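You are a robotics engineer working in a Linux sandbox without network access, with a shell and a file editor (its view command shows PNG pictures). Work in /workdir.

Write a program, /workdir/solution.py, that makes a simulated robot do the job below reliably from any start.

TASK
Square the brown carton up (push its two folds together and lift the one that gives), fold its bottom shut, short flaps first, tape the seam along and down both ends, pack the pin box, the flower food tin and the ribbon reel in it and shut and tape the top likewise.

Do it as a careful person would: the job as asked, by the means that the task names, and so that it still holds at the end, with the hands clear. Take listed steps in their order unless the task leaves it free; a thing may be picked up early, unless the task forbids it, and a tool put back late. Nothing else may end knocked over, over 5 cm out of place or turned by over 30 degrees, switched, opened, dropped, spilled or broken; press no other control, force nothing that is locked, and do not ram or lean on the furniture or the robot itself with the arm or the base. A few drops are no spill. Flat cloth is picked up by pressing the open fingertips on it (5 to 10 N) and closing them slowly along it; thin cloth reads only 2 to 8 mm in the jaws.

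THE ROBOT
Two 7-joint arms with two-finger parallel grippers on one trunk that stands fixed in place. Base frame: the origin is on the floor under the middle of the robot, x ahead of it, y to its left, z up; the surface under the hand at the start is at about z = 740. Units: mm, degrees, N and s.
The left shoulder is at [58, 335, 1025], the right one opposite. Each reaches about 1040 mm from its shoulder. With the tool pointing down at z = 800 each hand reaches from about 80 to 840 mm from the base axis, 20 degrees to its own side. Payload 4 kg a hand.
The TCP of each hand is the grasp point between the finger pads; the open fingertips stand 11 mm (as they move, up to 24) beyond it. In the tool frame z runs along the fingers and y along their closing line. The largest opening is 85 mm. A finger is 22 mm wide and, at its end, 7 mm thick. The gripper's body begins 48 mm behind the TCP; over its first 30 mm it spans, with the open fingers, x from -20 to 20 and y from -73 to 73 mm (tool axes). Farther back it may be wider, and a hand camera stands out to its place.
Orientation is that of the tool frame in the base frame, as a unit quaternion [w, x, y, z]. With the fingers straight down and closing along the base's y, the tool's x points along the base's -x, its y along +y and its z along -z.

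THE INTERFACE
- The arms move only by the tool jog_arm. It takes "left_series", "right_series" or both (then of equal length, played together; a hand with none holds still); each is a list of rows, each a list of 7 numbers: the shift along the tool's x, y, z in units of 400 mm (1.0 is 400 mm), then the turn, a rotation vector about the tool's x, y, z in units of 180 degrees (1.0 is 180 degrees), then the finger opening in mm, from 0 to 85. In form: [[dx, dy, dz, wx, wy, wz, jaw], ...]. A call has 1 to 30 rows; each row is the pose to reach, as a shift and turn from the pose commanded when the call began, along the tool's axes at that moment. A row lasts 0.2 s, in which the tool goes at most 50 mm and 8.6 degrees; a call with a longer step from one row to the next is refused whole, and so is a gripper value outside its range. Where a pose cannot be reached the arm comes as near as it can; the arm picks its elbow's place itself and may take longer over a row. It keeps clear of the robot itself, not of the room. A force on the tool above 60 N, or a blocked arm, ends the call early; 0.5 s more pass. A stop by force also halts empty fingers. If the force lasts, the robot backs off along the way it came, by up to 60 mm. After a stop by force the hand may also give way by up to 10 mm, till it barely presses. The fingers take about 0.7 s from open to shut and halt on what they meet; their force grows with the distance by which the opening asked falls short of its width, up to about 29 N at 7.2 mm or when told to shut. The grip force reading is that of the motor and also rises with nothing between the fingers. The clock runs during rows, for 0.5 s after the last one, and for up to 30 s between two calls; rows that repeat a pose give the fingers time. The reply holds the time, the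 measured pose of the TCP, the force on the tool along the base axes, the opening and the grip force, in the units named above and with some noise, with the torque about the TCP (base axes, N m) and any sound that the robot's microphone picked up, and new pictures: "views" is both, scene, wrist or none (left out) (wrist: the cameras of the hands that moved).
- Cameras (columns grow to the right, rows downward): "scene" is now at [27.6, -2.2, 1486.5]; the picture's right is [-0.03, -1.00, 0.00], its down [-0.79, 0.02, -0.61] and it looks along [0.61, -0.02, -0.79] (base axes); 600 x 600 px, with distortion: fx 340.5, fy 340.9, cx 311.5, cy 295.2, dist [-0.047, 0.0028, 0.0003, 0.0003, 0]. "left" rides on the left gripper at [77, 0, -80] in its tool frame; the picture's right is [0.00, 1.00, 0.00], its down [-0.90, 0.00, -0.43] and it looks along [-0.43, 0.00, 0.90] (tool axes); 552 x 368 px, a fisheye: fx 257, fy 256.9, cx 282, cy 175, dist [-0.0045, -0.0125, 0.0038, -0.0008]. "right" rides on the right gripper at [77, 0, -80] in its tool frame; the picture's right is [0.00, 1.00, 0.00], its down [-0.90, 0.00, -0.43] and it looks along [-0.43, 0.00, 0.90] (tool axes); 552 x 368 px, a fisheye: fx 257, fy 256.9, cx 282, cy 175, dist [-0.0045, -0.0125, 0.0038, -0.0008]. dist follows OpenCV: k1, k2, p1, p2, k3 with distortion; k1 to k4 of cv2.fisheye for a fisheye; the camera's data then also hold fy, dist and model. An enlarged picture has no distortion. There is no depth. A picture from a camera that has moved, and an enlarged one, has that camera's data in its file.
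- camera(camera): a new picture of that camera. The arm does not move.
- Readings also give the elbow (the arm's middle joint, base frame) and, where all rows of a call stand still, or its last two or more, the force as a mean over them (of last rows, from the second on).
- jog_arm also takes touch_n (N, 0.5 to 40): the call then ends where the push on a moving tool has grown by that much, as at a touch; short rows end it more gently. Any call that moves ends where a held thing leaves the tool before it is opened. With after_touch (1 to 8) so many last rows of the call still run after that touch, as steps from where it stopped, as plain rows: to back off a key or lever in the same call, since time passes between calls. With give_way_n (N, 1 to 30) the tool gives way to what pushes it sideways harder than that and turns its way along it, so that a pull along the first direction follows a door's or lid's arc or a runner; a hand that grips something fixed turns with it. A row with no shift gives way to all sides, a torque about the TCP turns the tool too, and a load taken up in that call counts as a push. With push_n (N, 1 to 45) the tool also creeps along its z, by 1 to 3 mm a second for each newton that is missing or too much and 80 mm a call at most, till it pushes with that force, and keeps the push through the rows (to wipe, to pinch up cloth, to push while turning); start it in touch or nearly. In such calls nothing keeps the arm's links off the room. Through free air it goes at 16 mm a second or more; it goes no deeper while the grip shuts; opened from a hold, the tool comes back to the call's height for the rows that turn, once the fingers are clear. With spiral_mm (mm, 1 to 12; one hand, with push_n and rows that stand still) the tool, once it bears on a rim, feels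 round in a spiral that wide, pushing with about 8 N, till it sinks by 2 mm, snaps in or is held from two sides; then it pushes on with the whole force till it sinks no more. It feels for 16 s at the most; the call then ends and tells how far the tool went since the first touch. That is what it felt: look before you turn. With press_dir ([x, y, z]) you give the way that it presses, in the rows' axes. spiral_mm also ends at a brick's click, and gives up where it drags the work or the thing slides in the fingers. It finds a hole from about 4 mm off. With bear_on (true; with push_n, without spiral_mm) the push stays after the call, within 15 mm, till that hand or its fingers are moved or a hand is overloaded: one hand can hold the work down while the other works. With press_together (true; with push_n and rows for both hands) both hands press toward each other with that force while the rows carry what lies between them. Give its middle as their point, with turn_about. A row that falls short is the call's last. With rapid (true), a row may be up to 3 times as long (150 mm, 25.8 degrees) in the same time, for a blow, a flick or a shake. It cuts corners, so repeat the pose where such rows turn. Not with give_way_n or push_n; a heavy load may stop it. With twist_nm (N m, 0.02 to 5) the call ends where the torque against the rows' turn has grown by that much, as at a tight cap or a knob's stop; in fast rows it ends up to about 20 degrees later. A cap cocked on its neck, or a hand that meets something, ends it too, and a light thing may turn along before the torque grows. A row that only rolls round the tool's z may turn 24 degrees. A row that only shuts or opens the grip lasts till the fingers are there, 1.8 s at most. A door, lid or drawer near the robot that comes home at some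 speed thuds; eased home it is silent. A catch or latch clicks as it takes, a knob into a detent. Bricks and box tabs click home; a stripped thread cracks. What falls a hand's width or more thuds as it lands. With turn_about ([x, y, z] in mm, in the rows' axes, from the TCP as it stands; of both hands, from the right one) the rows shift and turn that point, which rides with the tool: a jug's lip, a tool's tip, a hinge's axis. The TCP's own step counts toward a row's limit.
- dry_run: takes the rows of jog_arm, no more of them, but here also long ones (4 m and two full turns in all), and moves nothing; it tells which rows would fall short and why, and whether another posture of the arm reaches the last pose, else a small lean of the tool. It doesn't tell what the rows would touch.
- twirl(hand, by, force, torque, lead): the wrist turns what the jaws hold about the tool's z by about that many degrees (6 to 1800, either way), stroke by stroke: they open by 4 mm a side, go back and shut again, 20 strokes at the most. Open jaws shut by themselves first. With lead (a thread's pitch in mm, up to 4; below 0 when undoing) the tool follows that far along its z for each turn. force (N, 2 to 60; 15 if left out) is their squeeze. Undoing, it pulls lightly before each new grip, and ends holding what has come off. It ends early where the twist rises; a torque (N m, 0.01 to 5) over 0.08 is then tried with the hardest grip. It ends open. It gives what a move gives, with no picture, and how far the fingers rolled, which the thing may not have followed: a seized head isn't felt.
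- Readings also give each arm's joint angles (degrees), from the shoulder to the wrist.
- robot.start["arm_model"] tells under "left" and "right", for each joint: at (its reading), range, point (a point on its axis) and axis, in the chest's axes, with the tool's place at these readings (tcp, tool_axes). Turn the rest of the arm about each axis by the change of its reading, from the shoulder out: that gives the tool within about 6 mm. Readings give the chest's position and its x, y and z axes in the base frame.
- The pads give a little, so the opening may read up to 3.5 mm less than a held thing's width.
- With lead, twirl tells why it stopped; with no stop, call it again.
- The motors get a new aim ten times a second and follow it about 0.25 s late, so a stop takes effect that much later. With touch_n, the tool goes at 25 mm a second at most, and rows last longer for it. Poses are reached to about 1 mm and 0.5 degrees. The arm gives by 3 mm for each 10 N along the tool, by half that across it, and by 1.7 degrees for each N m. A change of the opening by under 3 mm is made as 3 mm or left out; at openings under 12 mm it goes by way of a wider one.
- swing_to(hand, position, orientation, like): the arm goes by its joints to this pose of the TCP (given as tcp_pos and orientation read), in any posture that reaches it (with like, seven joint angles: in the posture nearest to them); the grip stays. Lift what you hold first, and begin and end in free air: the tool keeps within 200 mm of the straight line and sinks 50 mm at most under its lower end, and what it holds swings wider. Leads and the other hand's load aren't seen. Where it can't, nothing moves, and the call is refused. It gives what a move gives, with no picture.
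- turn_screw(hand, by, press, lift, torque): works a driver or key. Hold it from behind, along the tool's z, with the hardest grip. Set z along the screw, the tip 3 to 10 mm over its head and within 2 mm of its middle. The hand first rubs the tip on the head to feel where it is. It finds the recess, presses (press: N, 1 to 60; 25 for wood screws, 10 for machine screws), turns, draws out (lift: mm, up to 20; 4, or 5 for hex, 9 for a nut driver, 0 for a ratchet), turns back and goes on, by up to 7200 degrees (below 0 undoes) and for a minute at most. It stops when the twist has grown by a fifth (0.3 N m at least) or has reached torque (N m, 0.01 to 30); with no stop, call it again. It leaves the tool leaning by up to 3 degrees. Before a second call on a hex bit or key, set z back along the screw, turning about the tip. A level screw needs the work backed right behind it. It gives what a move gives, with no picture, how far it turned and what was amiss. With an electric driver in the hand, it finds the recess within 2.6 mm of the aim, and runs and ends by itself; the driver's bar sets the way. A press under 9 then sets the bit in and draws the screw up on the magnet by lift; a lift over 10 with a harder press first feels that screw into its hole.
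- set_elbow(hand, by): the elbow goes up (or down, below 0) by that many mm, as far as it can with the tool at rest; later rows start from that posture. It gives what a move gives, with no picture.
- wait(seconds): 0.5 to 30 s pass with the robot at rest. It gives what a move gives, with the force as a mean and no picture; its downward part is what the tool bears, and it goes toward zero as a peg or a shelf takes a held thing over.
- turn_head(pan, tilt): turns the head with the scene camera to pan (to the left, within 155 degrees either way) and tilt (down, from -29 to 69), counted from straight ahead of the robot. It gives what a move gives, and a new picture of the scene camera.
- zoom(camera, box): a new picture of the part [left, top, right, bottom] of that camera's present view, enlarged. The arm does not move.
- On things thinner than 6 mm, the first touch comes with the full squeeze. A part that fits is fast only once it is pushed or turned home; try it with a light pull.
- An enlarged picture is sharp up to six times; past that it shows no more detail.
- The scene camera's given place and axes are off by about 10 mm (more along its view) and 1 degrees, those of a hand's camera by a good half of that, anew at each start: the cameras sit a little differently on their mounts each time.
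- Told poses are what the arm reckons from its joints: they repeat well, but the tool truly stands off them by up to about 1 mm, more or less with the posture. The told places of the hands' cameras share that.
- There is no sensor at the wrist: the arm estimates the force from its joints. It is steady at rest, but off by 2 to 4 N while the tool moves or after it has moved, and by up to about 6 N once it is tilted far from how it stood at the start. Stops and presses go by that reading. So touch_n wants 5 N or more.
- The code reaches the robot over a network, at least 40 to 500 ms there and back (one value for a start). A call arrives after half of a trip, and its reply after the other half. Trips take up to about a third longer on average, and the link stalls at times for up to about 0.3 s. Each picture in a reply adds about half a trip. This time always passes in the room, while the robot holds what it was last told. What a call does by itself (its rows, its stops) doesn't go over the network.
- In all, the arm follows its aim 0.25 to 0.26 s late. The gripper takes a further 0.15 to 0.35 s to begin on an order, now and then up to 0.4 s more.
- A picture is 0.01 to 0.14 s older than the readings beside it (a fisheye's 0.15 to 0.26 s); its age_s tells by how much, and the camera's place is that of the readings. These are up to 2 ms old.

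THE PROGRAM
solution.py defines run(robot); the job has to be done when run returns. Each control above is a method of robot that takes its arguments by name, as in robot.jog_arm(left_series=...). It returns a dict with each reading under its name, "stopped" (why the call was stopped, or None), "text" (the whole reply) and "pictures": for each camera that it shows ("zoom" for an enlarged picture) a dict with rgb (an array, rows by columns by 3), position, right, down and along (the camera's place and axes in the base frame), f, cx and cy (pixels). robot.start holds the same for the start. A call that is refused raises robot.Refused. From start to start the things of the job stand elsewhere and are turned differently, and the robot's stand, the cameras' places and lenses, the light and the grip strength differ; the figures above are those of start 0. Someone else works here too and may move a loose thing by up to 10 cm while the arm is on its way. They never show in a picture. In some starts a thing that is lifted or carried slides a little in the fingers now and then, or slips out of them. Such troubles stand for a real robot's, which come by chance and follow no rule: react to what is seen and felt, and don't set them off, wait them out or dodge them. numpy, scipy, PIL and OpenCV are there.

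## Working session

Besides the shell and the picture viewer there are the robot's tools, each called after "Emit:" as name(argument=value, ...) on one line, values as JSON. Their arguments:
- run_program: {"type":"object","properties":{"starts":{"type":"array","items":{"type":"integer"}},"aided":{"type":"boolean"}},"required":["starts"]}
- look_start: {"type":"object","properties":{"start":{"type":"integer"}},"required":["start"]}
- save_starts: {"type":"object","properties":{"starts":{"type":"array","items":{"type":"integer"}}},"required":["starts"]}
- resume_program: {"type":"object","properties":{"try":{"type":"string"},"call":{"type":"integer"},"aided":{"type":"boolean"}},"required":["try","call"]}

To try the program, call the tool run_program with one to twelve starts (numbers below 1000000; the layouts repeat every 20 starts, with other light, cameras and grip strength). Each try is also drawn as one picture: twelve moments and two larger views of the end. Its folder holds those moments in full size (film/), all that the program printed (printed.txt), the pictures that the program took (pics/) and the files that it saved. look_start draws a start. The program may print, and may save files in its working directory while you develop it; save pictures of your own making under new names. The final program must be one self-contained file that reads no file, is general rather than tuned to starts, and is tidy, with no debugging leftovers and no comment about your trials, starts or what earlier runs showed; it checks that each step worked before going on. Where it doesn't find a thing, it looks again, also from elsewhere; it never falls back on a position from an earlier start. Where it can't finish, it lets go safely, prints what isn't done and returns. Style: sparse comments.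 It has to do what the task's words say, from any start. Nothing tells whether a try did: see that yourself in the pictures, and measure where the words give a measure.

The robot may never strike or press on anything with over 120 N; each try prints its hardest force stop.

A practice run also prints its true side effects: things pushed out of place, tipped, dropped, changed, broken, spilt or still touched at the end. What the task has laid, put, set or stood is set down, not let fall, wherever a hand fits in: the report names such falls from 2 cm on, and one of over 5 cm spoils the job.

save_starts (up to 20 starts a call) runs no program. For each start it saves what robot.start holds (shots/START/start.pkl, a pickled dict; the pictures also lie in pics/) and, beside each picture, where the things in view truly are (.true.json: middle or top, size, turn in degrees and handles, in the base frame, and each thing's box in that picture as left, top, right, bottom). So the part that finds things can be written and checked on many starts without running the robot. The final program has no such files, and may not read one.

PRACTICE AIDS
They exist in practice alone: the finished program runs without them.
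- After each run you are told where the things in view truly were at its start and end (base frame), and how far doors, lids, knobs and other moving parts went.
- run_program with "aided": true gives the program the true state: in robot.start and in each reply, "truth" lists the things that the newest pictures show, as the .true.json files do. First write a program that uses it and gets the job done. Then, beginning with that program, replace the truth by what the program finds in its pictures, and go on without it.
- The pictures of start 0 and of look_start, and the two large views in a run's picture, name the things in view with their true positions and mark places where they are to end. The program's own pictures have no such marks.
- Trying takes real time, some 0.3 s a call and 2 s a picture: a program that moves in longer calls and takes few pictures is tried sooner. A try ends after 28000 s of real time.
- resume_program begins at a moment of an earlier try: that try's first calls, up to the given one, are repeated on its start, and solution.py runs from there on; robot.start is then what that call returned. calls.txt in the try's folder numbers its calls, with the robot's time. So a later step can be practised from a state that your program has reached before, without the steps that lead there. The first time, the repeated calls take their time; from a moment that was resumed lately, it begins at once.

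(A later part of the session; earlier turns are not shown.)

```bash
cd /workdir; ls runs/044_start5 | grep -v "^[zv][0-9]"; cat runs/044_start5/printed.txt; grep -n -i "gun\|Trying\|!!" runs/044_start5/log.txt | head -40; grep -n "right_gun\|take_gun\|set_down" runs/044_start5/moves.txt | cut -c1-240
```

```text
calls.txt
film
film.png
log.txt
moves.txt
pics
printed.txt
solution.py
step_00_1.3.pkl
step_01_9.3.pkl
step_02_16.8.pkl
step_03_153.2.pkl
step_04_176.1.pkl
step_05_216.5.pkl
step_06_260.0.pkl
step_07_393.6.pkl
step_08_442.5.pkl
step_09_492.4.pkl
step_10_534.7.pkl
step_11_576.3.pkl
step_12_633.3.pkl
step_13_675.0.pkl
Trying to tape the top: the tape does not cover the seam
Trying to tape the top: it slipped out of the fingers
Trying to tape the top: a pose is out of reach
Trying to tape the top: a pose is out of reach
Not done: step 13 tape the top
5:  [17] z06 1.25 tape gun [ 689.5 -514.8  769. ] yaw -3.2 ERR [1.5 0.2 0. ] -0.2 
39:  [268] z27 1.20 tape gun [ 689.5 -514.8  769. ] yaw -3.2 ERR [1.5 0.2 0. ] -0.2 
41:  [294] z29 0.94 gun in hand [ 40. -17.  -8.] -12.76804859652641 true [ 40.1 -17.1  -8.2] tau -13.2
90:  [683] z57 1.23 tape gun [ 702.6 -517.9  769. ] yaw 2.7 ERR [1.6 0.1 0. ] -0.3 
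91:  [687] z58 1.24 tape gun [ 702.6 -517.9  769. ] yaw 2.7 ERR [1.6 0.1 0. ] -0.3 
93:  [711] z60 0.96 gun in hand [ 39.8 -17.   -7.1] -11.833833799264818 true [ 41.  -16.8  -7. ] tau -12.2
97:   !! [817.1] ('the tape does not cover the seam',) @ attempt:1454 > tape:1360
98:Trying to tape the top: the tape does not cover the seam
100:  [827] z64 1.28 tape gun [ 697.5 -519.   769. ] yaw 2.9 ERR [1.5 0.  0. ] -0.1 
101:  [833] z65 1.25 tape gun [ 697.5 -519.   769. ] yaw 2.9 ERR [1.5 0.  0. ] -0.1 
102:   !! [843.5] ('it slipped out of the fingers',) @ attempt:1454 > tape:1348 > right_gun:1228 > fly:611 > move:592 > play:566
103:Trying to tape the top: it slipped out of the fingers
105:   !! [849.8] ('the tape gun is not where it was',) @ attempt:1453 > take_stock:1443 > locate:802
106:  [850] z68 0.01 tape gun [ 697.5 -519.   769. ] yaw 2.9 ERR [ 90.5 122.    2. ] 27.9 tilt 176 FAILED
108:   !! [867.6] ('a pose is out of reach',) @ attempt:1453 > take_stock:1445 > find:778 > fly:611 > move:592 > play:575
109:Trying to tape the top: a pose is out of reach
112:   !! [874.1] ('the tape gun is not where it was',) @ attempt:1453 > take_stock:1443 > locate:802
113:  [874] z72 0.01 tape gun [ 697.5 -519.   769. ] yaw 2.9 ERR [ 90.5 122.    2. ] 27.9 tilt 176 FAILED
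115:   !! [891.2] ('a pose is out of reach',) @ attempt:1453 > take_stock:1445 > find:778 > fly:611 > move:592 > play:575
116:Trying to tape the top: a pose is out of reach
91:[270.6] tape:1346>take_gun:1188 | r2 [640 -529 833] F[-1.1 0.1 -1.5] M[-9 8 22] w50.0 q[-29 54 -22 64 20 65 4]
92:[273.8] tape:1346>take_gun:1189 | r13 [640 -530 768] F[0.7 0.3 0.8] M[-11 28 13] w50.0 q[-28 59 -20 66 21 58 3]
93:[275.6] take_gun:1191>grip:617 | r1 [640 -530 768] F[0.2 -0.2 -0.3] M[-2 35 -2] w22.0 q[-28 59 -20 66 21 58 3]
94:[278.1] tape:1346>take_gun:1195 | r9 [640 -529 1037] F[-0.7 1.1 -4.4] M[-3 29 6] w22.0 q[-26 48 -22 38 17 97 9]
95:[280.9] right_gun:1228>fly:611 | l11 [406 54 1110] F[1.1 1.7 0.2] M[-3 6 8] w0.0 q[-49 83 -115 129 79 25 -10] | r11 [451 -350 1129] F[-0.2 0.9 -5.2] M[20 17 6] w22.0 q[-14 11 -13 79 2 90 -79]
96:[283.4] tape:1348>right_gun:1230 | l6 [422 -34 1109] F[-1. 1.5 0.6] M[1 21 26] w0.0 q[-35 78 -107 125 108 21 -38] | r6 [430 -149 1199] F[1.3 1.8 -5.6] M[35 21 13] w22.0 q[-20 14 -20 79 -39 95 -81]
97:[284.4] tape:1348>right_gun:1231 | l2 [433 -94 1108] F[-0.7 1.4 0. ] M[0 15 25] w0.0 q[-24 80 -107 120 117 28 -45] | (r F[2. 2.3 -6.5])
98:[288.6] tape:1348>right_gun:1232 | (l F[-1.1 7.5 3.3]) | r18 [432 -153 1198] F[2.3 -3.6 -9.8] M[-3 3 -20] w22.0 q[-33 40 -26 107 -74 103 -41]
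99:[290.1] tape:1348>right_gun:1233 | l4 [404 64 1109] F[0.5 1.5 0.1] M[1 7 -6] w0.0 q[-49 87 -118 129 78 29 -8] | (r F[2.3 2.2 -7.4])
129:[380.1] set_down:1200>fly:611 | r14 [643 -529 1018] F[-0.9 1.3 -4.3] M[-42 19 -4] w22.0 q[-31 48 -34 44 25 92 4]
130:[381.3] tape:1357>set_down:1201 | r3 [646 -530 899] F[-0.1 2.5 -3.4] M[-38 34 -16] w22.0 q[-33 52 -33 59 27 74 0]
131:[383.8] tape:1357>set_down:1202 | r10 [648 -529 788] F[0.4 -0.2 -4.6] M[-7 31 5] w22.0 q[-32 59 -30 65 29 61 -2]
132:[385.0] tape:1357>set_down:1204 | r3 [648 -529 778] F[-0.1 1.1 -4.9] M[-22 29 17] w22.0 q[-32 60 -29 66 29 60 -2]
133:[386.3] set_down:1205>grip:617 | r1 [649 -530 779] F[0.3 0.6 0.4] M[-7 -14 13] w50.4 q[-32 60 -29 65 29 60 -2]
134:[387.7] tape:1357>set_down:1207 | r4 [645 -529 909] F[0.1 1.2 -1.2] M[-29 -6 -16] w50.4 q[-32 51 -32 58 26 75 1]
249:[685.8] take_gun:1187>approach:846 | r2 [641 -529 958] F[-0.5 0.2 -0.5] M[-7 12 0] w50.4 q[-30 49 -29 52 21 83 4]
251:[688.6] tape:1346>take_gun:1188 | r2 [656 -538 833] F[1.9 0.9 0.3] M[-15 23 -3] w50.4 q[-31 58 -29 58 26 69 8]
252:[692.5] tape:1346>take_gun:1189 | r13 [656 -537 769] F[0. 1.4 -1.8] M[-27 -5 22] w50.4 q[-30 62 -27 61 27 62 7]
253:[694.0] take_gun:1191>grip:617 | r1 [656 -537 769] F[-1. 1.5 -1.1] M[-37 -28 31] w22.0 q[-30 62 -27 61 27 62 7]
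254:[696.5] tape:1346>take_gun:1195 | r9 [655 -537 1038] F[0.4 0. -5.4] M[-10 29 -14] w22.0 q[-26 52 -28 29 23 102 15]
255:[699.3] right_gun:1228>fly:611 | l11 [406 54 1109] F[0. 1.1 0.5] M[11 7 7] w0.0 q[-57 59 -94 128 -53 12 119] | r11 [450 -351 1130] F[-1.6 1.7 -6.1] M[11 -14 22] w22.0 q[-20 11 -21 79 4 90 -80]
256:[702.0] tape:1348>right_gun:1230 | l6 [421 -35 1109] F[-0.2 2.5 1.4] M[11 16 10] w0.0 q[-38 68 -99 125 -58 -9 124] | r6 [430 -150 1200] F[0.6 2. -5.4] M[17 23 0] w22.0 q[-25 15 -28 79 -37 94 -82]
257:[703.0] tape:1348>right_gun:1231 | l2 [431 -94 1109] F[1.5 2.1 1.3] M[10 18 -12] w0.0 q[-26 71 -100 120 -53 -17 120] | (r F[1. 1.6 -5.8])
258:[707.1] tape:1348>right_gun:1232 | (l F[-1.3 7.9 3.9]) | r18 [432 -154 1198] F[2.9 -3.8 -12.4] M[19 0 -29] w22.0 q[-38 42 -34 106 -71 98 -44]
259:[708.5] tape:1348>right_gun:1233 | l4 [403 64 1109] F[-0.3 1.9 1.4] M[6 12 15] w0.0 q[-59 58 -93 129 -54 15 120] | (r F[1.1 1.4 -8.2])
293:[803.5] set_down:1200>fly:611 | r14 [655 -537 1009] F[0. 0.6 -5.2] M[-25 26 13] w22.0 q[-30 52 -37 37 28 96 11]
294:[804.7] tape:1357>set_down:1201 | r3 [656 -537 890] F[1.2 0.8 -3.1] M[-21 34 -27] w22.0 q[-33 56 -37 54 31 78 6]
295:[807.3] tape:1357>set_down:1202 | r10 [655 -537 780] F[-0.5 0.5 -4.4] M[-30 8 15] w22.0 q[-34 63 -35 61 34 65 3]
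296:[808.5] tape:1357>set_down:1204 | r3 [655 -538 770] F[0.7 0.4 -3.7] M[-28 18 25] w22.0 q[-34 64 -35 61 34 64 3]
297:[809.8] set_down:1205>grip:617 | r1 [655 -538 769] F[-0.6 -0.6 -0.2] M[-10 -32 18] w50.4 q[-34 64 -35 61 34 64 3]
298:[811.3] tape:1357>set_down:1207 | r4 [655 -537 900] F[-1. 1.7 -0.2] M[-27 -16 2] w50.4 q[-33 56 -38 53 31 79 6]
307:[834.7] tape:1346>take_gun:1188 | r2 [650 -539 834] F[-1.3 1.2 -0.8] M[-4 -22 9] w50.4 q[-34 59 -36 59 33 71 4]
308:[837.9] tape:1346>take_gun:1189 | r13 [650 -539 768] F[-0.1 0.9 -0.4] M[-19 14 15] w50.4 q[-34 64 -34 62 34 64 3]
309:[839.4] take_gun:1191>grip:617 | r1 [650 -539 768] F[-0.5 1. -0.1] M[-19 19 17] w22.0 q[-34 64 -34 62 34 64 3]
310:[841.9] tape:1346>take_gun:1195 | r9 [650 -539 1037] F[0. -0.3 -5.4] M[-12 14 4] w22.0 q[-28 52 -36 31 28 102 13]
311:[843.5] right_gun:1228>fly:611 | l15 [478 113 1009] F[0.4 0.3 0.5] M[3 19 9] w0.0 q[-6 18 -24 99 -19 53 19] | r15 [586 -478 1068] F[0.7 -0.6 -1.4] M[24 0 2] w0.0 q[-32 38 -36 55 21 93 -21] !! heard: thud // stopped in row 5 (right hand)
```

```bash
cd /workdir; grep -h "held" runs/04[134]*/log.txt 2>/dev/null | head -40; grep -l "left the tool" runs/04*/moves.txt; grep -h "left the tool" runs/04*/moves.txt | grep -v bend_over | cut -c1-250
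```

```text
   held pin box [ 2.   0.5 14.5] tilt 0 yaw 25.0 w 49.3
   held ribbon reel [ 1.9 -0.1 12.8] tilt 0 yaw 102.0 w 53.7
   held flower food tin [1.5 0.2 8.7] tilt 0 yaw -78.0 w 50.8
   held pin box [-1.4  0.5 10.8] tilt 0 yaw -93.0 w 49.2
   held ribbon reel [ 1.5  0.5 14. ] tilt 0 yaw -158.0 w 54.0
   held flower food tin [ 0.8 -0.4  9.2] tilt 0 yaw 106.0 w 50.8
   held pin box [ 2.8  0.4 17.8] tilt 1 yaw -156.0 w 49.1
   held ribbon reel [ 1.4  0.1 10.9] tilt 0 yaw -6.0 w 53.5
   held flower food tin [ 0.  -0.1  8. ] tilt 0 yaw -176.0 w 50.8
   held pin box [4.9 0.8 8.9] tilt 0 yaw 134.0 w 49.1
   held ribbon reel [-3.4 -0.7  9.8] tilt 0 yaw 110.0 w 53.8
   held flower food tin [1.2 1.4 7.8] tilt 0 yaw 12.0 w 50.7
   held pin box [-3.8  0.9 13.2] tilt 1 yaw 147.0 w 49.2
   held ribbon reel [ 3.4 -0.2 12.9] tilt 0 yaw 172.0 w 53.6
   held flower food tin [-0.  -0.7  9.6] tilt 0 yaw 49.0 w 50.7
runs/041_start0/moves.txt
runs/041_start16/moves.txt
runs/043_start0/moves.txt
runs/044_start1/moves.txt
runs/044_start13/moves.txt
runs/044_start16/moves.txt
runs/044_start19/moves.txt
runs/044_start5/moves.txt
runs/044_start9/moves.txt
[65.0] square:994>open_up:948 | l29 [458 105 760] F[-0.6 0.8 1.9] M[25 5 16] w70.3 q[-6 48 -32 115 10 14 -120] | r29 [488 -190 880] F[-1.6 -4.4 2.6] M[3 -15 -40] w69.1 q[-9 32 -24 102 -3 46 -94] !! stopped in row 19 (left hand): the held thing left t
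[70.2] square:994>open_up:950 | r12 [491 -231 852] F[-1.4 -0.8 2.3] M[0 -1 -2] w70.0 q[-14 35 -24 104 -3 43 -88] !! stopped in row 10 (right hand): the held thing left the tool; the commanded pose is now the measured one
[301.1] lay_tape:1298>leave_lid:1250 | l10 [481 -127 972] F[-1.6 0.4 0.4] M[6 -12 -1] w55.9 q[27 61 -81 61 75 97 87] !! stopped in row 3 (left hand): the held thing left the tool; the commanded pose is now the measured one
[354.8] lay_tape:1310>leave_lid:1250 | l10 [539 -117 972] F[0.3 -1.4 0.9] M[39 21 13] w55.9 q[14 46 -43 69 16 55 -146] | (r F[-0.1 -2. -7.4]) !! stopped in row 3 (left hand): the held thing left the tool; the commanded pose is now the measured one
[42.1] set_down:1182>fly:597 | l4 [494 225 839] F[2.1 -0.6 -2.1] M[16 34 -3] w32.3 q[8 31 -16 112 32 35 -77] !! stopped in row 4 (left hand): the held thing left the tool; the commanded pose is now the measured one
[298.7] lay_tape:1291>leave_lid:1247 | l10 [481 -127 972] F[-2.8 0.8 1.1] M[3 -30 12] w55.9 q[27 61 -80 61 75 97 87] | (r F[2.4 -3.4 -3.1]) !! stopped in row 3 (left hand): the held thing left the tool; the commanded pose is now the measured one
[347.5] lay_tape:1301>leave_lid:1247 | l10 [540 -111 973] F[1. 0.4 1.7] M[6 21 -2] w55.9 q[12 45 -44 70 17 54 -147] | (r F[-1.5 -2. -5. ]) !! stopped in row 3 (left hand): the held thing left the tool; the commanded pose is now the measured one
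[688.2] lay_tape:1291>leave_lid:1247 | l10 [482 -128 904] F[-0.9 0.2 1.4] M[7 -5 -3] w55.9 q[27 63 -72 67 73 88 80] !! stopped in row 3 (left hand): the held thing left the tool; the commanded pose is now the measured one
[736.5] lay_tape:1301>leave_lid:1247 | l10 [540 -114 903] F[0.7 0.2 2.5] M[3 -4 1] w55.9 q[16 47 -35 77 12 43 -145] | (r F[-1. -0.6 -6.4]) !! stopped in row 3 (left hand): the held thing left the tool; the commanded pose is now the measured one
[76.6] square:1016>open_up:972 | r12 [492 -308 864] F[0.8 0.9 -0.1] M[-22 34 5] w70.0 q[-20 32 -18 104 -8 46 -81] !! stopped in row 8 (right hand): the held thing left the tool; the commanded pose is now the measured one
[334.2] lay_tape:1313>leave_lid:1269 | l10 [481 -128 972] F[0. -0.2 -0.2] M[26 -4 -15] w56.1 q[28 62 -82 60 77 99 84] | (r F[5.3 3.8 -0.7]) !! stopped in row 3 (left hand): the held thing left the tool; the commanded pose is now the measured one
[382.9] lay_tape:1323>leave_lid:1269 | l10 [540 -110 973] F[0.2 -1.5 0.3] M[23 11 -2] w56.1 q[11 46 -47 71 21 54 -152] | (r F[5.5 2.2 -2. ]) !! stopped in row 3 (left hand): the held thing left the tool; the commanded pose is now the measured one
[720.2] lay_tape:1313>leave_lid:1269 | l10 [482 -127 904] F[0.2 -0.1 0.9] M[8 20 -10] w55.7 q[27 63 -72 66 73 89 80] | (r F[4.5 1.1 2.3]) !! stopped in row 3 (left hand): the held thing left the tool; the commanded pose is now the measured one
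[127.0] square:1016>open_up:972 | r12 [537 -221 863] F[-2. -0.7 0.8] M[25 -26 15] w68.8 q[-11 37 -22 97 -3 46 -98] !! stopped in row 8 (right hand): the held thing left the tool; the commanded pose is now the measured one
[392.4] lay_tape:1313>leave_lid:1269 | l10 [457 -128 971] F[1.5 -1.6 1.2] M[7 -2 9] w55.6 q[28 60 -79 64 73 97 81] !! stopped in row 3 (left hand): the held thing left the tool; the commanded pose is now the measured one
[843.6] lay_tape:1313>leave_lid:1269 | l10 [454 -128 903] F[0.9 -0.4 1.1] M[-5 15 -18] w55.6 q[28 60 -68 71 69 85 77] !! stopped in row 3 (left hand): the held thing left the tool; the commanded pose is now the measured one
[112.2] <genexpr>:968>push_folds:959 | l15 [515 110 758] F[0.7 2.7 -0.1] M[7 21 -15] w69.9 q[2 52 -33 96 32 40 -141] | r15 [530 -254 796] F[-1.3 -2.9 -1.7] M[6 -17 37] w69.9 q[-11 42 -17 100 -4 39 -86] !! stopped in row 12 (left hand): the held thing
[122.4] square:1016>open_up:972 | r12 [527 -219 858] F[-0.7 -0.2 1. ] M[-11 0 41] w69.9 q[-8 36 -18 97 -7 47 -90] !! stopped in row 9 (right hand): the held thing left the tool; the commanded pose is now the measured one
[380.1] lay_tape:1313>leave_lid:1269 | l10 [442 -128 972] F[1.2 0.4 -2.9] M[-12 19 20] w55.2 q[28 58 -78 67 71 96 78] | (r F[-0.9 -1.1 4.9]) !! stopped in row 3 (left hand): the held thing left the tool; the commanded pose is now the measured one
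[769.2] lay_tape:1313>leave_lid:1269 | l10 [440 -128 903] F[-0.1 -0.7 -1.4] M[-26 12 10] w55.2 q[28 61 -72 73 71 87 74] !! stopped in row 3 (left hand): the held thing left the tool; the commanded pose is now the measured one
[104.5] square:1016>open_up:972 | r12 [530 -296 862] F[-1. 1. -0.1] M[-17 13 7] w69.8 q[-18 35 -19 99 -6 46 -90] !! stopped in row 8 (right hand): the held thing left the tool; the commanded pose is now the measured one
[385.8] lay_tape:1313>leave_lid:1269 | l10 [484 -127 973] F[-0.1 -0.6 1.8] M[-2 -6 16] w55.4 q[28 61 -79 60 74 97 86] !! heard: rip // stopped in row 3 (left hand): the held thing left the tool; the commanded pose is now the measured one
[809.4] lay_tape:1313>leave_lid:1269 | l10 [482 -125 904] F[-0.1 -1.9 0.2] M[17 -21 3] w55.4 q[27 64 -73 66 73 89 79] !! stopped in row 3 (left hand): the held thing left the tool; the commanded pose is now the measured one
[969.3] lay_tape:1313>leave_lid:1269 | l10 [484 -136 890] F[0.2 -0.8 -1.6] M[11 -10 -3] w55.0 q[28 65 -73 65 75 89 80] !! stopped in row 3 (left hand): the held thing left the tool; the commanded pose is now the measured one
[1129.3] lay_tape:1313>leave_lid:1269 | l10 [484 -125 903] F[-0.1 -1.2 0. ] M[14 -15 8] w56.2 q[26 64 -73 67 74 89 80] !! stopped in row 3 (left hand): the held thing left the tool; the commanded pose is now the measured one
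[1183.3] lay_tape:1323>leave_lid:1269 | l10 [543 -112 903] F[0.6 -1.6 -1.1] M[3 -5 -7] w56.2 q[16 47 -36 76 13 43 -146] | (r F[-2.5 1.1 -5.2]) !! stopped in row 3 (left hand): the held thing left the tool; the commanded pose is now the measured one
[1292.0] lay_tape:1313>leave_lid:1269 | l10 [489 -127 903] F[-0.5 0.4 0.4] M[-11 -19 5] w56.9 q[26 64 -73 66 74 89 82] !! stopped in row 3 (left hand): the held thing left the tool; the commanded pose is now the measured one
[1346.4] lay_tape:1323>leave_lid:1269 | l10 [545 -109 904] F[1.4 -1. -1.5] M[-9 17 -21] w64.7 q[15 47 -36 76 14 43 -146] !! stopped in row 3 (left hand): the held thing left the tool; the commanded pose is now the measured one
[71.4] square:1016>open_up:972 | r12 [553 -319 865] F[-0.4 1.3 -1.7] M[-21 20 15] w69.9 q[-23 41 -25 90 2 54 -83] !! stopped in row 8 (right hand): the held thing left the tool; the commanded pose is now the measured one
[324.2] lay_tape:1313>leave_lid:1269 | l10 [476 -127 972] F[0. 0.4 2.1] M[5 6 13] w56.0 q[28 61 -80 61 75 98 84] | (r F[3. 2.5 -4.6]) !! stopped in row 3 (left hand): the held thing left the tool; the commanded pose is now the measured one
[744.6] lay_tape:1313>leave_lid:1269 | l10 [481 -125 904] F[-0.3 -2.4 1.9] M[37 6 38] w56.4 q[40 48 -30 69 40 68 94] | (r F[2.6 1.7 -5.4]) !! stopped in row 3 (left hand): the held thing left the tool; the commanded pose is now the measured one
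[795.9] lay_tape:1323>leave_lid:1269 | l10 [540 -106 905] F[0.4 1.3 -0.6] M[-18 2 12] w56.0 q[41 41 13 79 -37 48 -111] | (r F[2.9 1.3 -7.3]) !! stopped in row 3 (left hand): the held thing left the tool; the commanded pose is now the measured one
[843.5] right_gun:1228>fly:611 | l15 [478 113 1009] F[0.4 0.3 0.5] M[3 19 9] w0.0 q[-6 18 -24 99 -19 53 19] | r15 [586 -478 1068] F[0.7 -0.6 -1.4] M[24 0 2] w0.0 q[-32 38 -36 55 21 93 -21] !! heard: thud // stopped in row 5 (right hand): the held thi
[95.7] square:1016>open_up:972 | r12 [469 -226 872] F[-1.5 1.8 -0.3] M[-32 -25 0] w69.9 q[-13 29 -22 109 -6 42 -94] !! stopped in row 7 (right hand): the held thing left the tool; the commanded pose is now the measured one
```

```bash
cd /workdir; cat dev/vis.py; cat runs/044_start9/log.txt | cut -c1-200 | tail -32; sed -n 85,98p runs/044_start5/log.txt | cut -c1-220
```

```text
import sys,json,pickle,glob,time; sys.path.insert(0,'/workdir/dev')
from prog import *
import prog
np.set_printoptions(precision=1, suppress=True, linewidth=200)
def load(path):
    c=json.load(open(path[:-4]+'.json')); c['rgb']=cv2.imread(path)[:,:,::-1].copy(); return c
def q2m(q): return Rotation.from_quat(np.roll(q,-1)).as_matrix()
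COL={PLAIN:(255,255,0),CARD:(0,255,0),TAPE:(0,255,255),RED:(255,0,255),BLUE:(0,128,255),GREEN:(0,0,255),DARK:(0,255,0),WHITE:(0,0,255)}
def draw(shot,pic,items,scale=1,im=None):
    if im is None: im=cv2.resize(shot['rgb'][:,:,::-1],None,fx=scale,fy=scale,interpolation=cv2.INTER_CUBIC)
    for model,place in items:
        pts,ac,a,b=visible_edges(model,(pic.eye-place.p)@place.R,4)
        uv=(pic.project(pts@place.R.T+place.p)+.5)*scale-.5
        for p,x,y in zip(uv,a,b):
            if abs(p).max()<5000: cv2.circle(im,(int(round(p[0])),int(round(p[1]))),0 if scale<1.5 else 1,COL[max(x,y) if x!=y else PLAIN],-1)
    return im
def zl(run,n):
    d=pickle.load(open(glob.glob('/workdir/runs/%03d_*/z%02d.pkl'%(run,n))[0],'rb')); d['shot']['rgb']=cv2.imdecode(d['shot']['rgb'],1); return d
def st(run,i=None):
    fs=sorted(glob.glob('/workdir/runs/%03d_*/step_*.pkl'%run)); 
    if i is not None: fs=[f for f in fs if int(f.split('_')[-2])==i]
    return pickle.load(open(fs[-1],'rb'))
   ![146] roll:1060 right hand out of reach, approached as far as the arm can: row 2 (row 2: joint 4, 7 at its end (1 is at the shoulder); short by 7.0 mm and 1.0 degrees)
   !! [146.2] ('a pose is out of reach',) @ attempt:1454 > turn_up:1074 > roll:1060 > together:596 > move:592 > play:575
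Trying to stand it bottom up: a pose is out of reach
  [157] z23 0.44 carton [424.2 -93.2 813.5] yaw -91.2 skew 94 true skew 36 folds ?/1/?/1 ?/?/?/0 
  [157] z24 1.24 tape gun [ 498.3 -428.7  769. ] yaw 12.0 ERR [-0.7  1.3  0. ] -0.0 
  [157] z25 1.73 pin box [621.1 128.2 754. ] yaw 129.8 ERR [0.1 0.2 0. ] -0.2 
  [157] z26 1.82 ribbon reel [374.3 197.8 755. ] yaw 0.0 ERR [0.3 0.8 0. ] 0.0 
  [157] z27 1.75 flower food tin [481.2 181.3 760. ] yaw 0.0 ERR [0.2 0.3 0. ] 0.0 
  [166] z28 0.44 carton [424.2 -93.2 813.5] yaw -91.2 skew 94 ERR [ -53.8 -104.2   -0.2] [0.  0.  1.6] true skew 36 folds 0/1/0/1 0/0/?/0 
   ![168] roll:1054 left hand out of reach, approached as far as the arm can: row 1 (row 1: joint 4 at its end (1 is at the shoulder); short by 38.0 mm and 0.0 degrees)
   !! [168.4] ('a pose is out of reach',) @ attempt:1454 > turn_up:1074 > roll:1054 > together:596 > move:592 > play:575
Trying to stand it bottom up: a pose is out of reach
  [179] z30 0.44 carton [424.2 -93.4 813.5] yaw -91.0 skew 94 true skew 36 folds ?/1/?/1 ?/?/?/0 
  [179] z31 1.24 tape gun [ 498.3 -428.7  769. ] yaw 12.0 ERR [-0.7  1.3  0. ] -0.0 
  [179] z32 1.73 pin box [621.1 128.2 754. ] yaw 129.8 ERR [0.1 0.2 0. ] -0.2 
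  [179] z33 1.82 ribbon reel [374.3 197.8 755. ] yaw 0.0 ERR [0.3 0.8 0. ] 0.0 
  [179] z34 1.73 flower food tin [480.9 180.9 760. ] yaw 0.0 ERR [-0.1 -0.1  0. ] 0.0 
   ![192] fly:611 left hand out of reach, approached as far as the arm can: row 9 (row 9: joint 4 at its end (1 is at the shoulder); short by 5.0 mm and 3.0 degrees)
  [192] z35 0.44 carton [424.2 -93.2 813.5] yaw -91.2 skew 94 ERR [ -53.8 -104.2   -0.2] [0.  0.  1.6] true skew 36 folds 0/1/0/1 0/0/?/0 
   !! [215.2] ('the carton is not where it was',) @ attempt:1454 > turn_up:1074 > roll:1069 > locate:802
  [215] z36 -0.08 carton [ 510.  -135.   861.5] yaw -90.0 skew 94 ERR [  29.  -154.    47.8] [ 3.1 90.   3.1] true skew 31 folds 0/?/0/1 0/0/0/0 FAILED
Trying to stand it bottom up: the carton is not where it was
   !! [223.3] ('the carton is not where it was',) @ attempt:1453 > take_stock:1443 > locate:802
  [223] z38 -0.07 carton [ 510.  -135.   861.5] yaw -90.0 skew 94 true skew 31 folds ?/1/?/1 ?/0/?/0 FAILED
  [243] z41 0.42 carton [404.2 -26.1 813.5] yaw -179.7 skew 94 true skew 31 folds ?/1/?/1 ?/0/?/0 
  [243] z42 1.24 tape gun [ 498.3 -428.7  769. ] yaw 12.0 ERR [-0.7  1.3  0. ] -0.0 
  [243] z43 1.68 pin box [623.1 130.7 754. ] yaw 130.4 ERR [0.1 0.7 0. ] -0.6 
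  [243] z44 1.82 ribbon reel [374.3 197.8 755. ] yaw 0.0 ERR [0.3 0.8 0. ] 0.0 
  [243] z45 1.73 flower food tin [480.9 180.9 760. ] yaw 0.0 ERR [-0.1 -0.1  0. ] 0.0 
   !! [242.9] ('the carton lies with its ends toward the hands',) @ attempt:1454 > turn_up:1074 > roll:1031
Trying to stand it bottom up: the carton lies with its ends toward the hands
Not done: step 3 stand it bottom up
  [662] z55 1.03 carton [ 511.8 -134.3  792.8] yaw -171.5 skew 84 ERR [3.  0.9 0.8] [ 0.  -0.  -1.2] true skew 87 folds 90/89/90/89 0/86/0/85 
  [675] z56 1.08 carton [ 510.7 -132.7  792.8] yaw -169.6 skew 84 ERR [2.4 1.9 0.8] [ 0.  -0.  -0.6] true skew 88 folds 90/?/90/89 45/88/45/88 
   folds [45, 45]
  [675] z56 1.11 carton [ 510.4 -132.9  792.8] yaw -169.5 skew 84 ERR [2.1 1.6 0.8] [ 0.  -0.  -0.5] true skew 88 folds 90/?/90/89 45/88/45/88 
== 13 tape the top  t=675.0 real=1181
  [683] z57 1.23 tape gun [ 702.6 -517.9  769. ] yaw 2.7 ERR [1.6 0.1 0. ] -0.3 
  [687] z58 1.24 tape gun [ 702.6 -517.9  769. ] yaw 2.7 ERR [1.6 0.1 0. ] -0.3 
  [708] z59 0.70 carton [ 511.3 -132.6  792.8] yaw -169.5 skew 84 ERR [3.  2.  0.8] [ 0.  -0.  -0.5] true skew 88 folds ?/89/90/89 45/88/45/88 
  [711] z60 0.96 gun in hand [ 39.8 -17.   -7.1] -11.833833799264818 true [ 41.  -16.8  -7. ] tau -12.2
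  [817] z61 0.87 carton [ 517.8 -129.4  792.8] yaw -169.5 skew 84 ERR [8.5 2.2 0.8] [ 0.  -0.  -0.5] true skew 87 folds 90/?/90/89 90/90/90/90 
   folds [57, 93]
  [817] z61 1.03 carton [ 518.6 -129.3  792.8] yaw -169.3 skew 84 ERR [9.3 2.3 0.8] [ 0.  -0.  -0.3] true skew 87 folds 90/?/90/89 90/90/90/90 
   !! [817.1] ('the tape does not cover the seam',) @ attempt:1454 > tape:1360
Trying to tape the top: the tape does not cover the seam
```

```bash
cd /workdir; cat runs/04[1-4]*/log.txt runs/04[0-3]*/printed.txt 2>/dev/null | grep -E "^  \[[0-9]+\] z" | awk '{n=$4; if($4=="gun")n="held"; print n, $3}' | python3 -c "
import sys,collections,numpy as np
d=collections.defaultdict(list)
for l in sys.stdin:
    a,b=l.split(); d[a].append(float(b))
for k,v in d.items(): print(k,len(v),sorted(v)[:28])
"; cat runs/04[1-4]*/log.txt | grep -E "z[0-9]+ 0\.[4-7][0-9] carton" | cut -c1-170 | head -40
```

```text
carton 314 [-0.08, -0.07, 0.4, 0.42, 0.42, 0.42, 0.44, 0.44, 0.44, 0.44, 0.45, 0.7, 0.76, 0.78, 0.79, 0.8, 0.83, 0.85, 0.87, 0.87, 0.87, 0.87, 0.88, 0.88, 0.88, 0.89, 0.89, 0.89]
tape 40 [0.01, 0.01, 1.08, 1.08, 1.09, 1.1, 1.12, 1.15, 1.15, 1.15, 1.17, 1.17, 1.18, 1.2, 1.2, 1.21, 1.21, 1.23, 1.24, 1.24, 1.24, 1.24, 1.24, 1.25, 1.25, 1.25, 1.26, 1.27]
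pin 26 [1.26, 1.27, 1.49, 1.54, 1.55, 1.56, 1.59, 1.63, 1.66, 1.66, 1.67, 1.67, 1.68, 1.68, 1.72, 1.73, 1.73, 1.73, 1.73, 1.73, 1.73, 1.73, 1.73, 1.74, 1.74, 1.74]
ribbon 27 [1.09, 1.24, 1.48, 1.51, 1.62, 1.62, 1.63, 1.65, 1.65, 1.66, 1.67, 1.72, 1.72, 1.72, 1.73, 1.77, 1.77, 1.78, 1.82, 1.82, 1.82, 1.82, 1.82, 1.82, 1.83, 1.83, 1.84]
flower 35 [1.58, 1.58, 1.59, 1.59, 1.59, 1.6, 1.62, 1.63, 1.66, 1.66, 1.67, 1.67, 1.67, 1.67, 1.67, 1.67, 1.67, 1.69, 1.69, 1.69, 1.69, 1.7, 1.71, 1.71, 1.71, 1.71, 1.71, 1.73]
held 16 [0.88, 0.89, 0.89, 0.91, 0.92, 0.94, 0.94, 0.94, 0.96, 0.97, 0.98, 0.98, 0.99, 0.99, 1.0, 1.0]
  [110] z15 0.45 carton [536.5 -76.2 813.5] yaw -85.9 skew 89 ERR [ 0.5 -1.2 -0.2] [0.  0.  0.1] true skew 38 folds 0/0/0/0 0/?/0/0 
  [290] z28 0.76 carton [ 505.9 -134.5  861.5] yaw 10.3 skew 84 ERR [-4.   0.8  0.5] [ 0.  -0.   0.6] true skew 87 folds 45/89/45/92 ?/0/0/0 
  [421] z32 0.78 carton [ 516.7 -141.4  843.5] yaw 88.7 skew 84 ERR [ 4.2 -7.  -3.1] [-2.9  0.1 -2.4] true skew 87 folds 90/89/90/91 0/?/1/0 
  [425] z33 0.79 carton [ 517.1 -141.6  843.5] yaw 88.9 skew 84 ERR [ 4.5 -7.2 -3.1] [-2.9  0.1 -2.3] true skew 87 folds 90/89/90/91 0/1/1/0 
  [708] z59 0.70 carton [ 511.3 -132.6  792.8] yaw -169.5 skew 84 ERR [3.  2.  0.8] [ 0.  -0.  -0.5] true skew 88 folds ?/89/90/89 45/88/45/88 
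  [133] z20 0.40 carton [430.5 -74.  813.5] yaw -93.9 skew 89 ERR [-49.5 -90.   -0.2] [ 0.   0.  -0.5] true skew 40 folds 0/0/?/0 0/0/0/0 
  [133] z20 0.42 carton [429.7 -86.3 813.5] yaw -93.8 skew 94 ERR [ -50.3 -102.3   -0.2] [ 0.   0.  -0.3] true skew 40 folds 0/0/?/0 0/0/0/0 
  [141] z21 0.42 carton [429.8 -86.2 813.5] yaw -93.7 skew 94 ERR [ -50.2 -102.2   -0.2] [ 0.   0.  -0.3] true skew 40 folds 0/0/0/0 0/0/?/0 
  [157] z23 0.44 carton [424.2 -93.2 813.5] yaw -91.2 skew 94 true skew 36 folds ?/1/?/1 ?/?/?/0 
  [166] z28 0.44 carton [424.2 -93.2 813.5] yaw -91.2 skew 94 ERR [ -53.8 -104.2   -0.2] [0.  0.  1.6] true skew 36 folds 0/1/0/1 0/0/?/0 
  [179] z30 0.44 carton [424.2 -93.4 813.5] yaw -91.0 skew 94 true skew 36 folds ?/1/?/1 ?/?/?/0 
  [192] z35 0.44 carton [424.2 -93.2 813.5] yaw -91.2 skew 94 ERR [ -53.8 -104.2   -0.2] [0.  0.  1.6] true skew 36 folds 0/1/0/1 0/0/?/0 
  [243] z41 0.42 carton [404.2 -26.1 813.5] yaw -179.7 skew 94 true skew 31 folds ?/1/?/1 ?/0/?/0 
```

```bash
cd /workdir; grep -n "tape\b\|tape (" runs/044_start19/log.txt | cut -c1-200 | sed -n 1,40p; ls runs/044_start19/v*carton.jpg | tail -12; grep -n "tape_near_end\|lay_tape" runs/044_start19/moves.txt | sed -n 1,75p | cut -c1-220 | tail -42
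```

```text
5:  [19] z06 1.30 tape gun [ 575.3 -495.3  769. ] yaw 10.0 ERR [-0.7  0.7  0. ] -0.0 
40:== 6 tape the bottom  t=311.6 real=522
41:  [320] z30 1.24 tape gun [ 575.6 -495.3  769. ] yaw 10.0 ERR [-0.4  0.7  0. ] -0.0 
47:   tape (-95, 0) True [[4, -17, -61], [5, -17, -60]]
48:   tape (-30, 0) True [[7, -12, -49], [8, -11, -47]]
49:   tape (35, 0) True [[15, 0, -16], [15, 1, -14]]
50:   tape (103.5, -30) True [[11, -5, -30], [13, -3, -28]]
86:== 13 tape the top  t=738.2 real=1223
87:  [746] z58 1.25 tape gun [ 583.8 -495.8  769. ] yaw 9.7 ERR [-0.2  0.2  0. ] -0.3 
93:   tape (-95, 0) True [[6, -16, -62], [4, -17, -63]]
94:   tape (-30, 0) True [[5, -15, -54], [3, -17, -55]]
95:   tape (35, 0) True [[11, -4, -24], [9, -5, -25]]
96:   tape (103.5, -30) False [[2, 2, 2], [0, 0, 0]]
97:   !! [885.8] ('the tape does not cover the seam',) @ attempt:1454 > tape:1360
98:Trying to tape the top: the tape does not cover the seam
100:  [897] z64 1.29 tape gun [ 586.2 -497.6  769. ] yaw 9.2 ERR [-0.8  0.4  0. ] 0.2 
101:  [904] z65 1.27 tape gun [ 586.2 -497.6  769. ] yaw 9.2 ERR [-0.8  0.4  0. ] 0.2 
107:   tape (-95, 0) True [[5, -16, -62], [4, -17, -63]]
108:   tape (-30, 0) True [[5, -15, -54], [3, -17, -55]]
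109:   tape (35, 0) True [[10, -5, -26], [9, -6, -26]]
110:   tape (103.5, -30) False [[1, 2, 2], [0, 0, 0]]
111:   !! [1045.5] ('the tape does not cover the seam',) @ attempt:1454 > tape:1360
112:Trying to tape the top: the tape does not cover the seam
114:  [1056] z71 1.28 tape gun [ 591.4 -499.9  769. ] yaw 8.9 ERR [-0.6  0.1  0. ] -0.1 
115:  [1063] z72 1.28 tape gun [ 591.4 -499.9  769. ] yaw 8.9 ERR [-0.6  0.1  0. ] -0.1 
121:   tape (-95, 0) True [[5, -16, -62], [4, -17, -63]]
122:   tape (-30, 0) True [[6, -15, -55], [3, -17, -57]]
123:   tape (35, 0) True [[11, -5, -26], [9, -7, -28]]
124:   tape (103.5, -30) False [[1, 1, 1], [-1, -1, -2]]
125:   !! [1206.9] ('the tape does not cover the seam',) @ attempt:1454 > tape:1360
126:Trying to tape the top: the tape does not cover the seam
128:  [1218] z78 1.29 tape gun [ 598.8 -498.5  769. ] yaw 9.1 ERR [-0.2  0.5  0. ] 0.1 
129:  [1225] z79 1.27 tape gun [ 598.8 -498.5  769. ] yaw 9.1 ERR [-0.2  0.5  0. ] 0.1 
135:   tape (-95, 0) True [[6, -16, -62], [4, -17, -63]]
136:   tape (-30, 0) True [[6, -15, -56], [4, -17, -58]]
137:   tape (35, 0) True [[11, -6, -27], [8, -8, -29]]
138:   tape (103.5, -30) False [[2, 1, 2], [-1, -1, -1]]
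139:   !! [1368.7] ('the tape does not cover the seam',) @ attempt:1454 > tape:1360
140:Trying to tape the top: the tape does not cover the seam
141:Not done: step 13 tape the top
runs/044_start19/v57_carton.jpg
runs/044_start19/v59_carton.jpg
runs/044_start19/v61_carton.jpg
runs/044_start19/v63_carton.jpg
runs/044_start19/v66_carton.jpg
runs/044_start19/v68_carton.jpg
runs/044_start19/v70_carton.jpg
runs/044_start19/v73_carton.jpg
runs/044_start19/v75_carton.jpg
runs/044_start19/v77_carton.jpg
runs/044_start19/v80_carton.jpg
runs/044_start19/v82_carton.jpg
284:[824.7] lay_tape:1310>run_roller:1256 | r12 [314 -171 1008] F[-1.1 1.2 2.4] M[39 -59 4] w21.8 q[-46 65 -40 115 -39 81 17] !! heard: rip, rip
287:[835.2] lay_tape:1314>hold_lid:1264 | l5 [538 -118 925] F[-0.1 -0.7 0.4] M[-3 1 -15] w55.4 q[17 45 -36 76 13 45 -149]
288:[838.3] lay_tape:1314>hold_lid:1265 | l12 [539 -116 866] F[-0.7 1.6 12.5] M[7 24 -8] w56.9 q[17 49 -34 80 15 37 -149]
289:[840.5] lay_tape:1316>run_roller:1256 | (l F[-0.7 1.7 12.5]) | r7 [295 -175 1001] F[-1.9 -0.1 1.5] M[19 -50 -15] w21.8 q[-47 65 -40 118 -37 79 21] !! heard: rip
290:[847.4] tape_near_end:1293>run_roller:1256 | (l F[-0.1 1.4 11.9]) | r30 [227 -189 916] F[-9.4 -0.4 4. ] M[21 -95 -1] w23.0 q[-53 76 -39 123 -21 67 47]
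291:[848.9] tape_near_end:1293>run_roller:1256 | (l F[0.3 1.3 12. ]) | r4 [225 -189 909] F[-10.2 -0.8 5.3] M[26 -84 -23] w23.8 q[-53 76 -38 123 -20 66 48]
292:[854.0] lay_tape:1317>tape_near_end:1296 | (l F[1.5 1.1 10.7]) | r22 [218 -191 878] F[-9.4 -1. 4.9] M[36 -126 -25] w28.1 q[-53 80 -36 122 -18 64 51]
293:[859.0] lay_tape:1320>run_roller:1256 | (l F[1.2 1.1 11.2]) | r21 [228 -190 1028] F[-1. 0.8 -4.2] M[4 18 -28] w22.6 q[-53 59 -37 130 -36 79 26]
294:[861.7] lay_tape:1322>run_roller:1256 | (l F[1.1 1. 11.2]) | r10 [236 -189 1118] F[-2.4 1.4 -5. ] M[13 29 -44] w22.2 q[-56 45 -42 129 -44 91 13] !! heard: snap
295:[864.6] lay_tape:1323>leave_lid:1269 | l10 [539 74 928] F[-0.4 -1.6 0.4] M[17 -20 -3] w55.4 q[-12 38 -45 94 8 42 -130] | (r F[-2.5 1.4 -5. ])
321:[934.3] lay_tape:1302>run_roller:1256 | r7 [696 -90 981] F[-2.3 0.8 -4.6] M[14 18 -24] w21.4 q[-15 90 -44 35 -52 94 -72]
323:[940.2] lay_tape:1304>hold_lid:1264 | l5 [484 -137 922] F[0.1 -0.6 -0.2] M[3 -14 10] w56.9 q[29 63 -74 62 74 92 82] | (r F[-2.6 0.3 -4.9])
324:[943.9] lay_tape:1304>hold_lid:1265 | l12 [484 -138 866] F[-1.2 1. 14.7] M[18 0 13] w56.9 q[28 67 -72 67 76 86 78] | (r F[-2.7 0.8 -5. ])
332:[962.2] lay_tape:1308>run_roller:1256 | (l F[-1.1 0.7 14.7]) | r25 [588 -112 1047] F[0.3 2.8 -1.6] M[37 -52 -27] w22.2 q[-28 77 -50 67 -48 87 -44] !! heard: rip
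333:[964.0] lay_tape:1310>run_roller:1256 | (l F[-0.9 0.8 14.6]) | r5 [572 -114 1047] F[1.7 3. 1.8] M[30 -67 4] w22.2 q[-29 76 -51 70 -47 86 -39]
334:[965.9] lay_tape:1310>run_roller:1256 | (l F[-0.9 0.7 14.5]) | r6 [549 -119 1046] F[0. 1.8 4.1] M[38 -21 -13] w21.8 q[-32 75 -51 75 -46 85 -35] !! heard: rip
335:[967.9] lay_tape:1310>run_roller:1256 | (l F[-0.9 0.6 14.4]) | r6 [529 -122 1046] F[0.3 2. 4. ] M[30 -38 -4] w21.8 q[-34 74 -51 80 -46 83 -33] !! heard: rip
336:[969.3] lay_tape:1313>leave_lid:1269 | l10 [484 -136 890] F[0.2 -0.8 -1.6] M[11 -10 -3] w55.0 q[28 65 -73 65 75 89 80] !! stopped in row 3 (left hand): the held thing left the tool; the commanded pose is now the meas
337:[971.8] lay_tape:1313>leave_lid:1269 | l9 [482 52 927] F[0. -1.2 0.8] M[23 -15 -8] w55.0 q[-2 55 -83 95 70 84 78]
338:[974.8] lay_tape:1310>run_roller:1256 | r11 [481 -133 1043] F[-0.9 1.9 5.5] M[29 -62 -4] w21.8 q[-38 72 -52 90 -45 81 -24] !! heard: rip, rip
339:[977.9] lay_tape:1310>run_roller:1256 | r12 [426 -144 1036] F[-1.6 1.2 4.5] M[26 -68 -29] w21.8 q[-43 71 -52 100 -42 78 -14] !! heard: rip
340:[981.2] lay_tape:1310>run_roller:1256 | r13 [367 -156 1024] F[-2. 0.5 3.7] M[24 -56 -30] w21.8 q[-49 71 -54 109 -38 74 -3] !! heard: rip
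341:[984.4] lay_tape:1310>run_roller:1256 | r12 [314 -167 1009] F[-2.4 1.7 2. ] M[13 -50 -39] w21.8 q[-54 72 -54 117 -32 70 6] !! heard: rip
344:[995.1] lay_tape:1314>hold_lid:1264 | l5 [539 -118 923] F[-0.1 -1. -0.3] M[1 0 -4] w55.0 q[16 46 -37 75 14 46 -148]
345:[998.3] lay_tape:1314>hold_lid:1265 | l12 [539 -118 866] F[-2.7 2.6 15.5] M[40 11 -4] w56.6 q[16 50 -35 79 16 38 -148]
346:[1000.4] lay_tape:1316>run_roller:1256 | (l F[-2.3 2.4 15.6]) | r7 [296 -171 1003] F[-1.9 2.1 1.1] M[29 -35 -16] w21.8 q[-56 73 -54 120 -30 68 10] !! heard: rip
347:[1007.2] tape_near_end:1293>run_roller:1256 | (l F[-1.8 2.1 15.2]) | r30 [227 -183 920] F[-8.6 -0.2 3.2] M[37 -78 -8] w23.8 q[-62 83 -50 125 -13 59 33]
348:[1008.9] tape_near_end:1293>run_roller:1256 | (l F[-1. 1.9 14.1]) | r5 [225 -184 908] F[-10. -1.4 3.2] M[39 -80 -22] w24.2 q[-62 85 -50 124 -10 59 33]
349:[1014.1] lay_tape:1317>tape_near_end:1296 | (l F[-0.7 1.5 14. ]) | r22 [218 -185 877] F[-9.7 0.3 4.6] M[20 -133 -30] w28.1 q[-62 88 -47 123 -7 58 36]
350:[1019.0] lay_tape:1320>run_roller:1256 | (l F[-0.9 1.7 14.2]) | r21 [228 -184 1030] F[-1.8 1.5 -4.9] M[12 29 -36] w23.0 q[-64 68 -53 131 -31 67 12] !! heard: rip
351:[1021.8] lay_tape:1322>run_roller:1256 | (l F[-0.9 1.6 14.2]) | r10 [236 -182 1120] F[-2.8 2.3 -4.4] M[15 18 -36] w22.2 q[-68 54 -62 130 -42 76 1] !! heard: snap
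352:[1024.5] lay_tape:1323>leave_lid:1269 | l10 [539 72 928] F[-0.7 -1.8 0.1] M[17 -20 -16] w55.0 q[-13 39 -47 93 10 43 -131] | (r F[-2.8 2.2 -4.3])
378:[1093.8] lay_tape:1302>run_roller:1256 | r7 [700 -95 979] F[-2.6 2.1 -5.1] M[22 5 -27] w21.8 q[-16 91 -48 34 -49 94 -73]
380:[1099.8] lay_tape:1304>hold_lid:1264 | l5 [485 -138 922] F[-0.4 -1.1 0.1] M[19 -13 -10] w56.9 q[29 63 -73 62 74 91 82] | (r F[-2.5 1.4 -5.2])
381:[1103.7] lay_tape:1304>hold_lid:1265 | l12 [486 -138 867] F[-2.3 2.9 16.4] M[18 -3 -2] w49.5 q[28 67 -72 67 76 86 79] | (r F[-2.1 1.5 -5.3])
389:[1121.9] lay_tape:1308>run_roller:1256 | (l F[-0.1 -0.5 12.3]) | r25 [591 -116 1045] F[0.5 0.9 -1.4] M[33 -14 -24] w22.2 q[-29 79 -54 66 -44 85 -46] !! heard: rip
390:[1123.7] lay_tape:1310>run_roller:1256 | (l F[0. -0.4 12.1]) | r5 [576 -118 1045] F[0.5 2.2 2.6] M[36 -53 -11] w22.2 q[-31 79 -55 69 -43 84 -41]
391:[1125.6] lay_tape:1310>run_roller:1256 | (l F[0. -0.4 12.1]) | r6 [553 -123 1044] F[-0.6 1.9 4.7] M[9 -36 -9] w22.2 q[-33 78 -55 74 -42 83 -38] !! heard: rip
392:[1127.5] lay_tape:1310>run_roller:1256 | (l F[-0.1 -0.5 12. ]) | r6 [534 -126 1044] F[-1.1 1. 4.2] M[16 -47 -12] w21.8 q[-35 77 -55 79 -43 82 -36] !! heard: rip
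393:[1129.3] lay_tape:1313>leave_lid:1269 | l10 [484 -125 903] F[-0.1 -1.2 0. ] M[14 -15 8] w56.2 q[26 64 -73 67 74 89 80] !! stopped in row 3 (left hand): the held thing left the tool; the commanded pose is now the meas
394:[1131.9] lay_tape:1313>leave_lid:1269 | l9 [485 52 927] F[-0.1 -0.8 0.3] M[1 -10 -4] w56.2 q[-2 55 -82 95 70 83 79]
395:[1134.9] lay_tape:1310>run_roller:1256 | r11 [485 -136 1041] F[-1.8 1.2 4.5] M[44 -38 -19] w21.8 q[-40 75 -56 89 -41 79 -27] !! heard: rip
```

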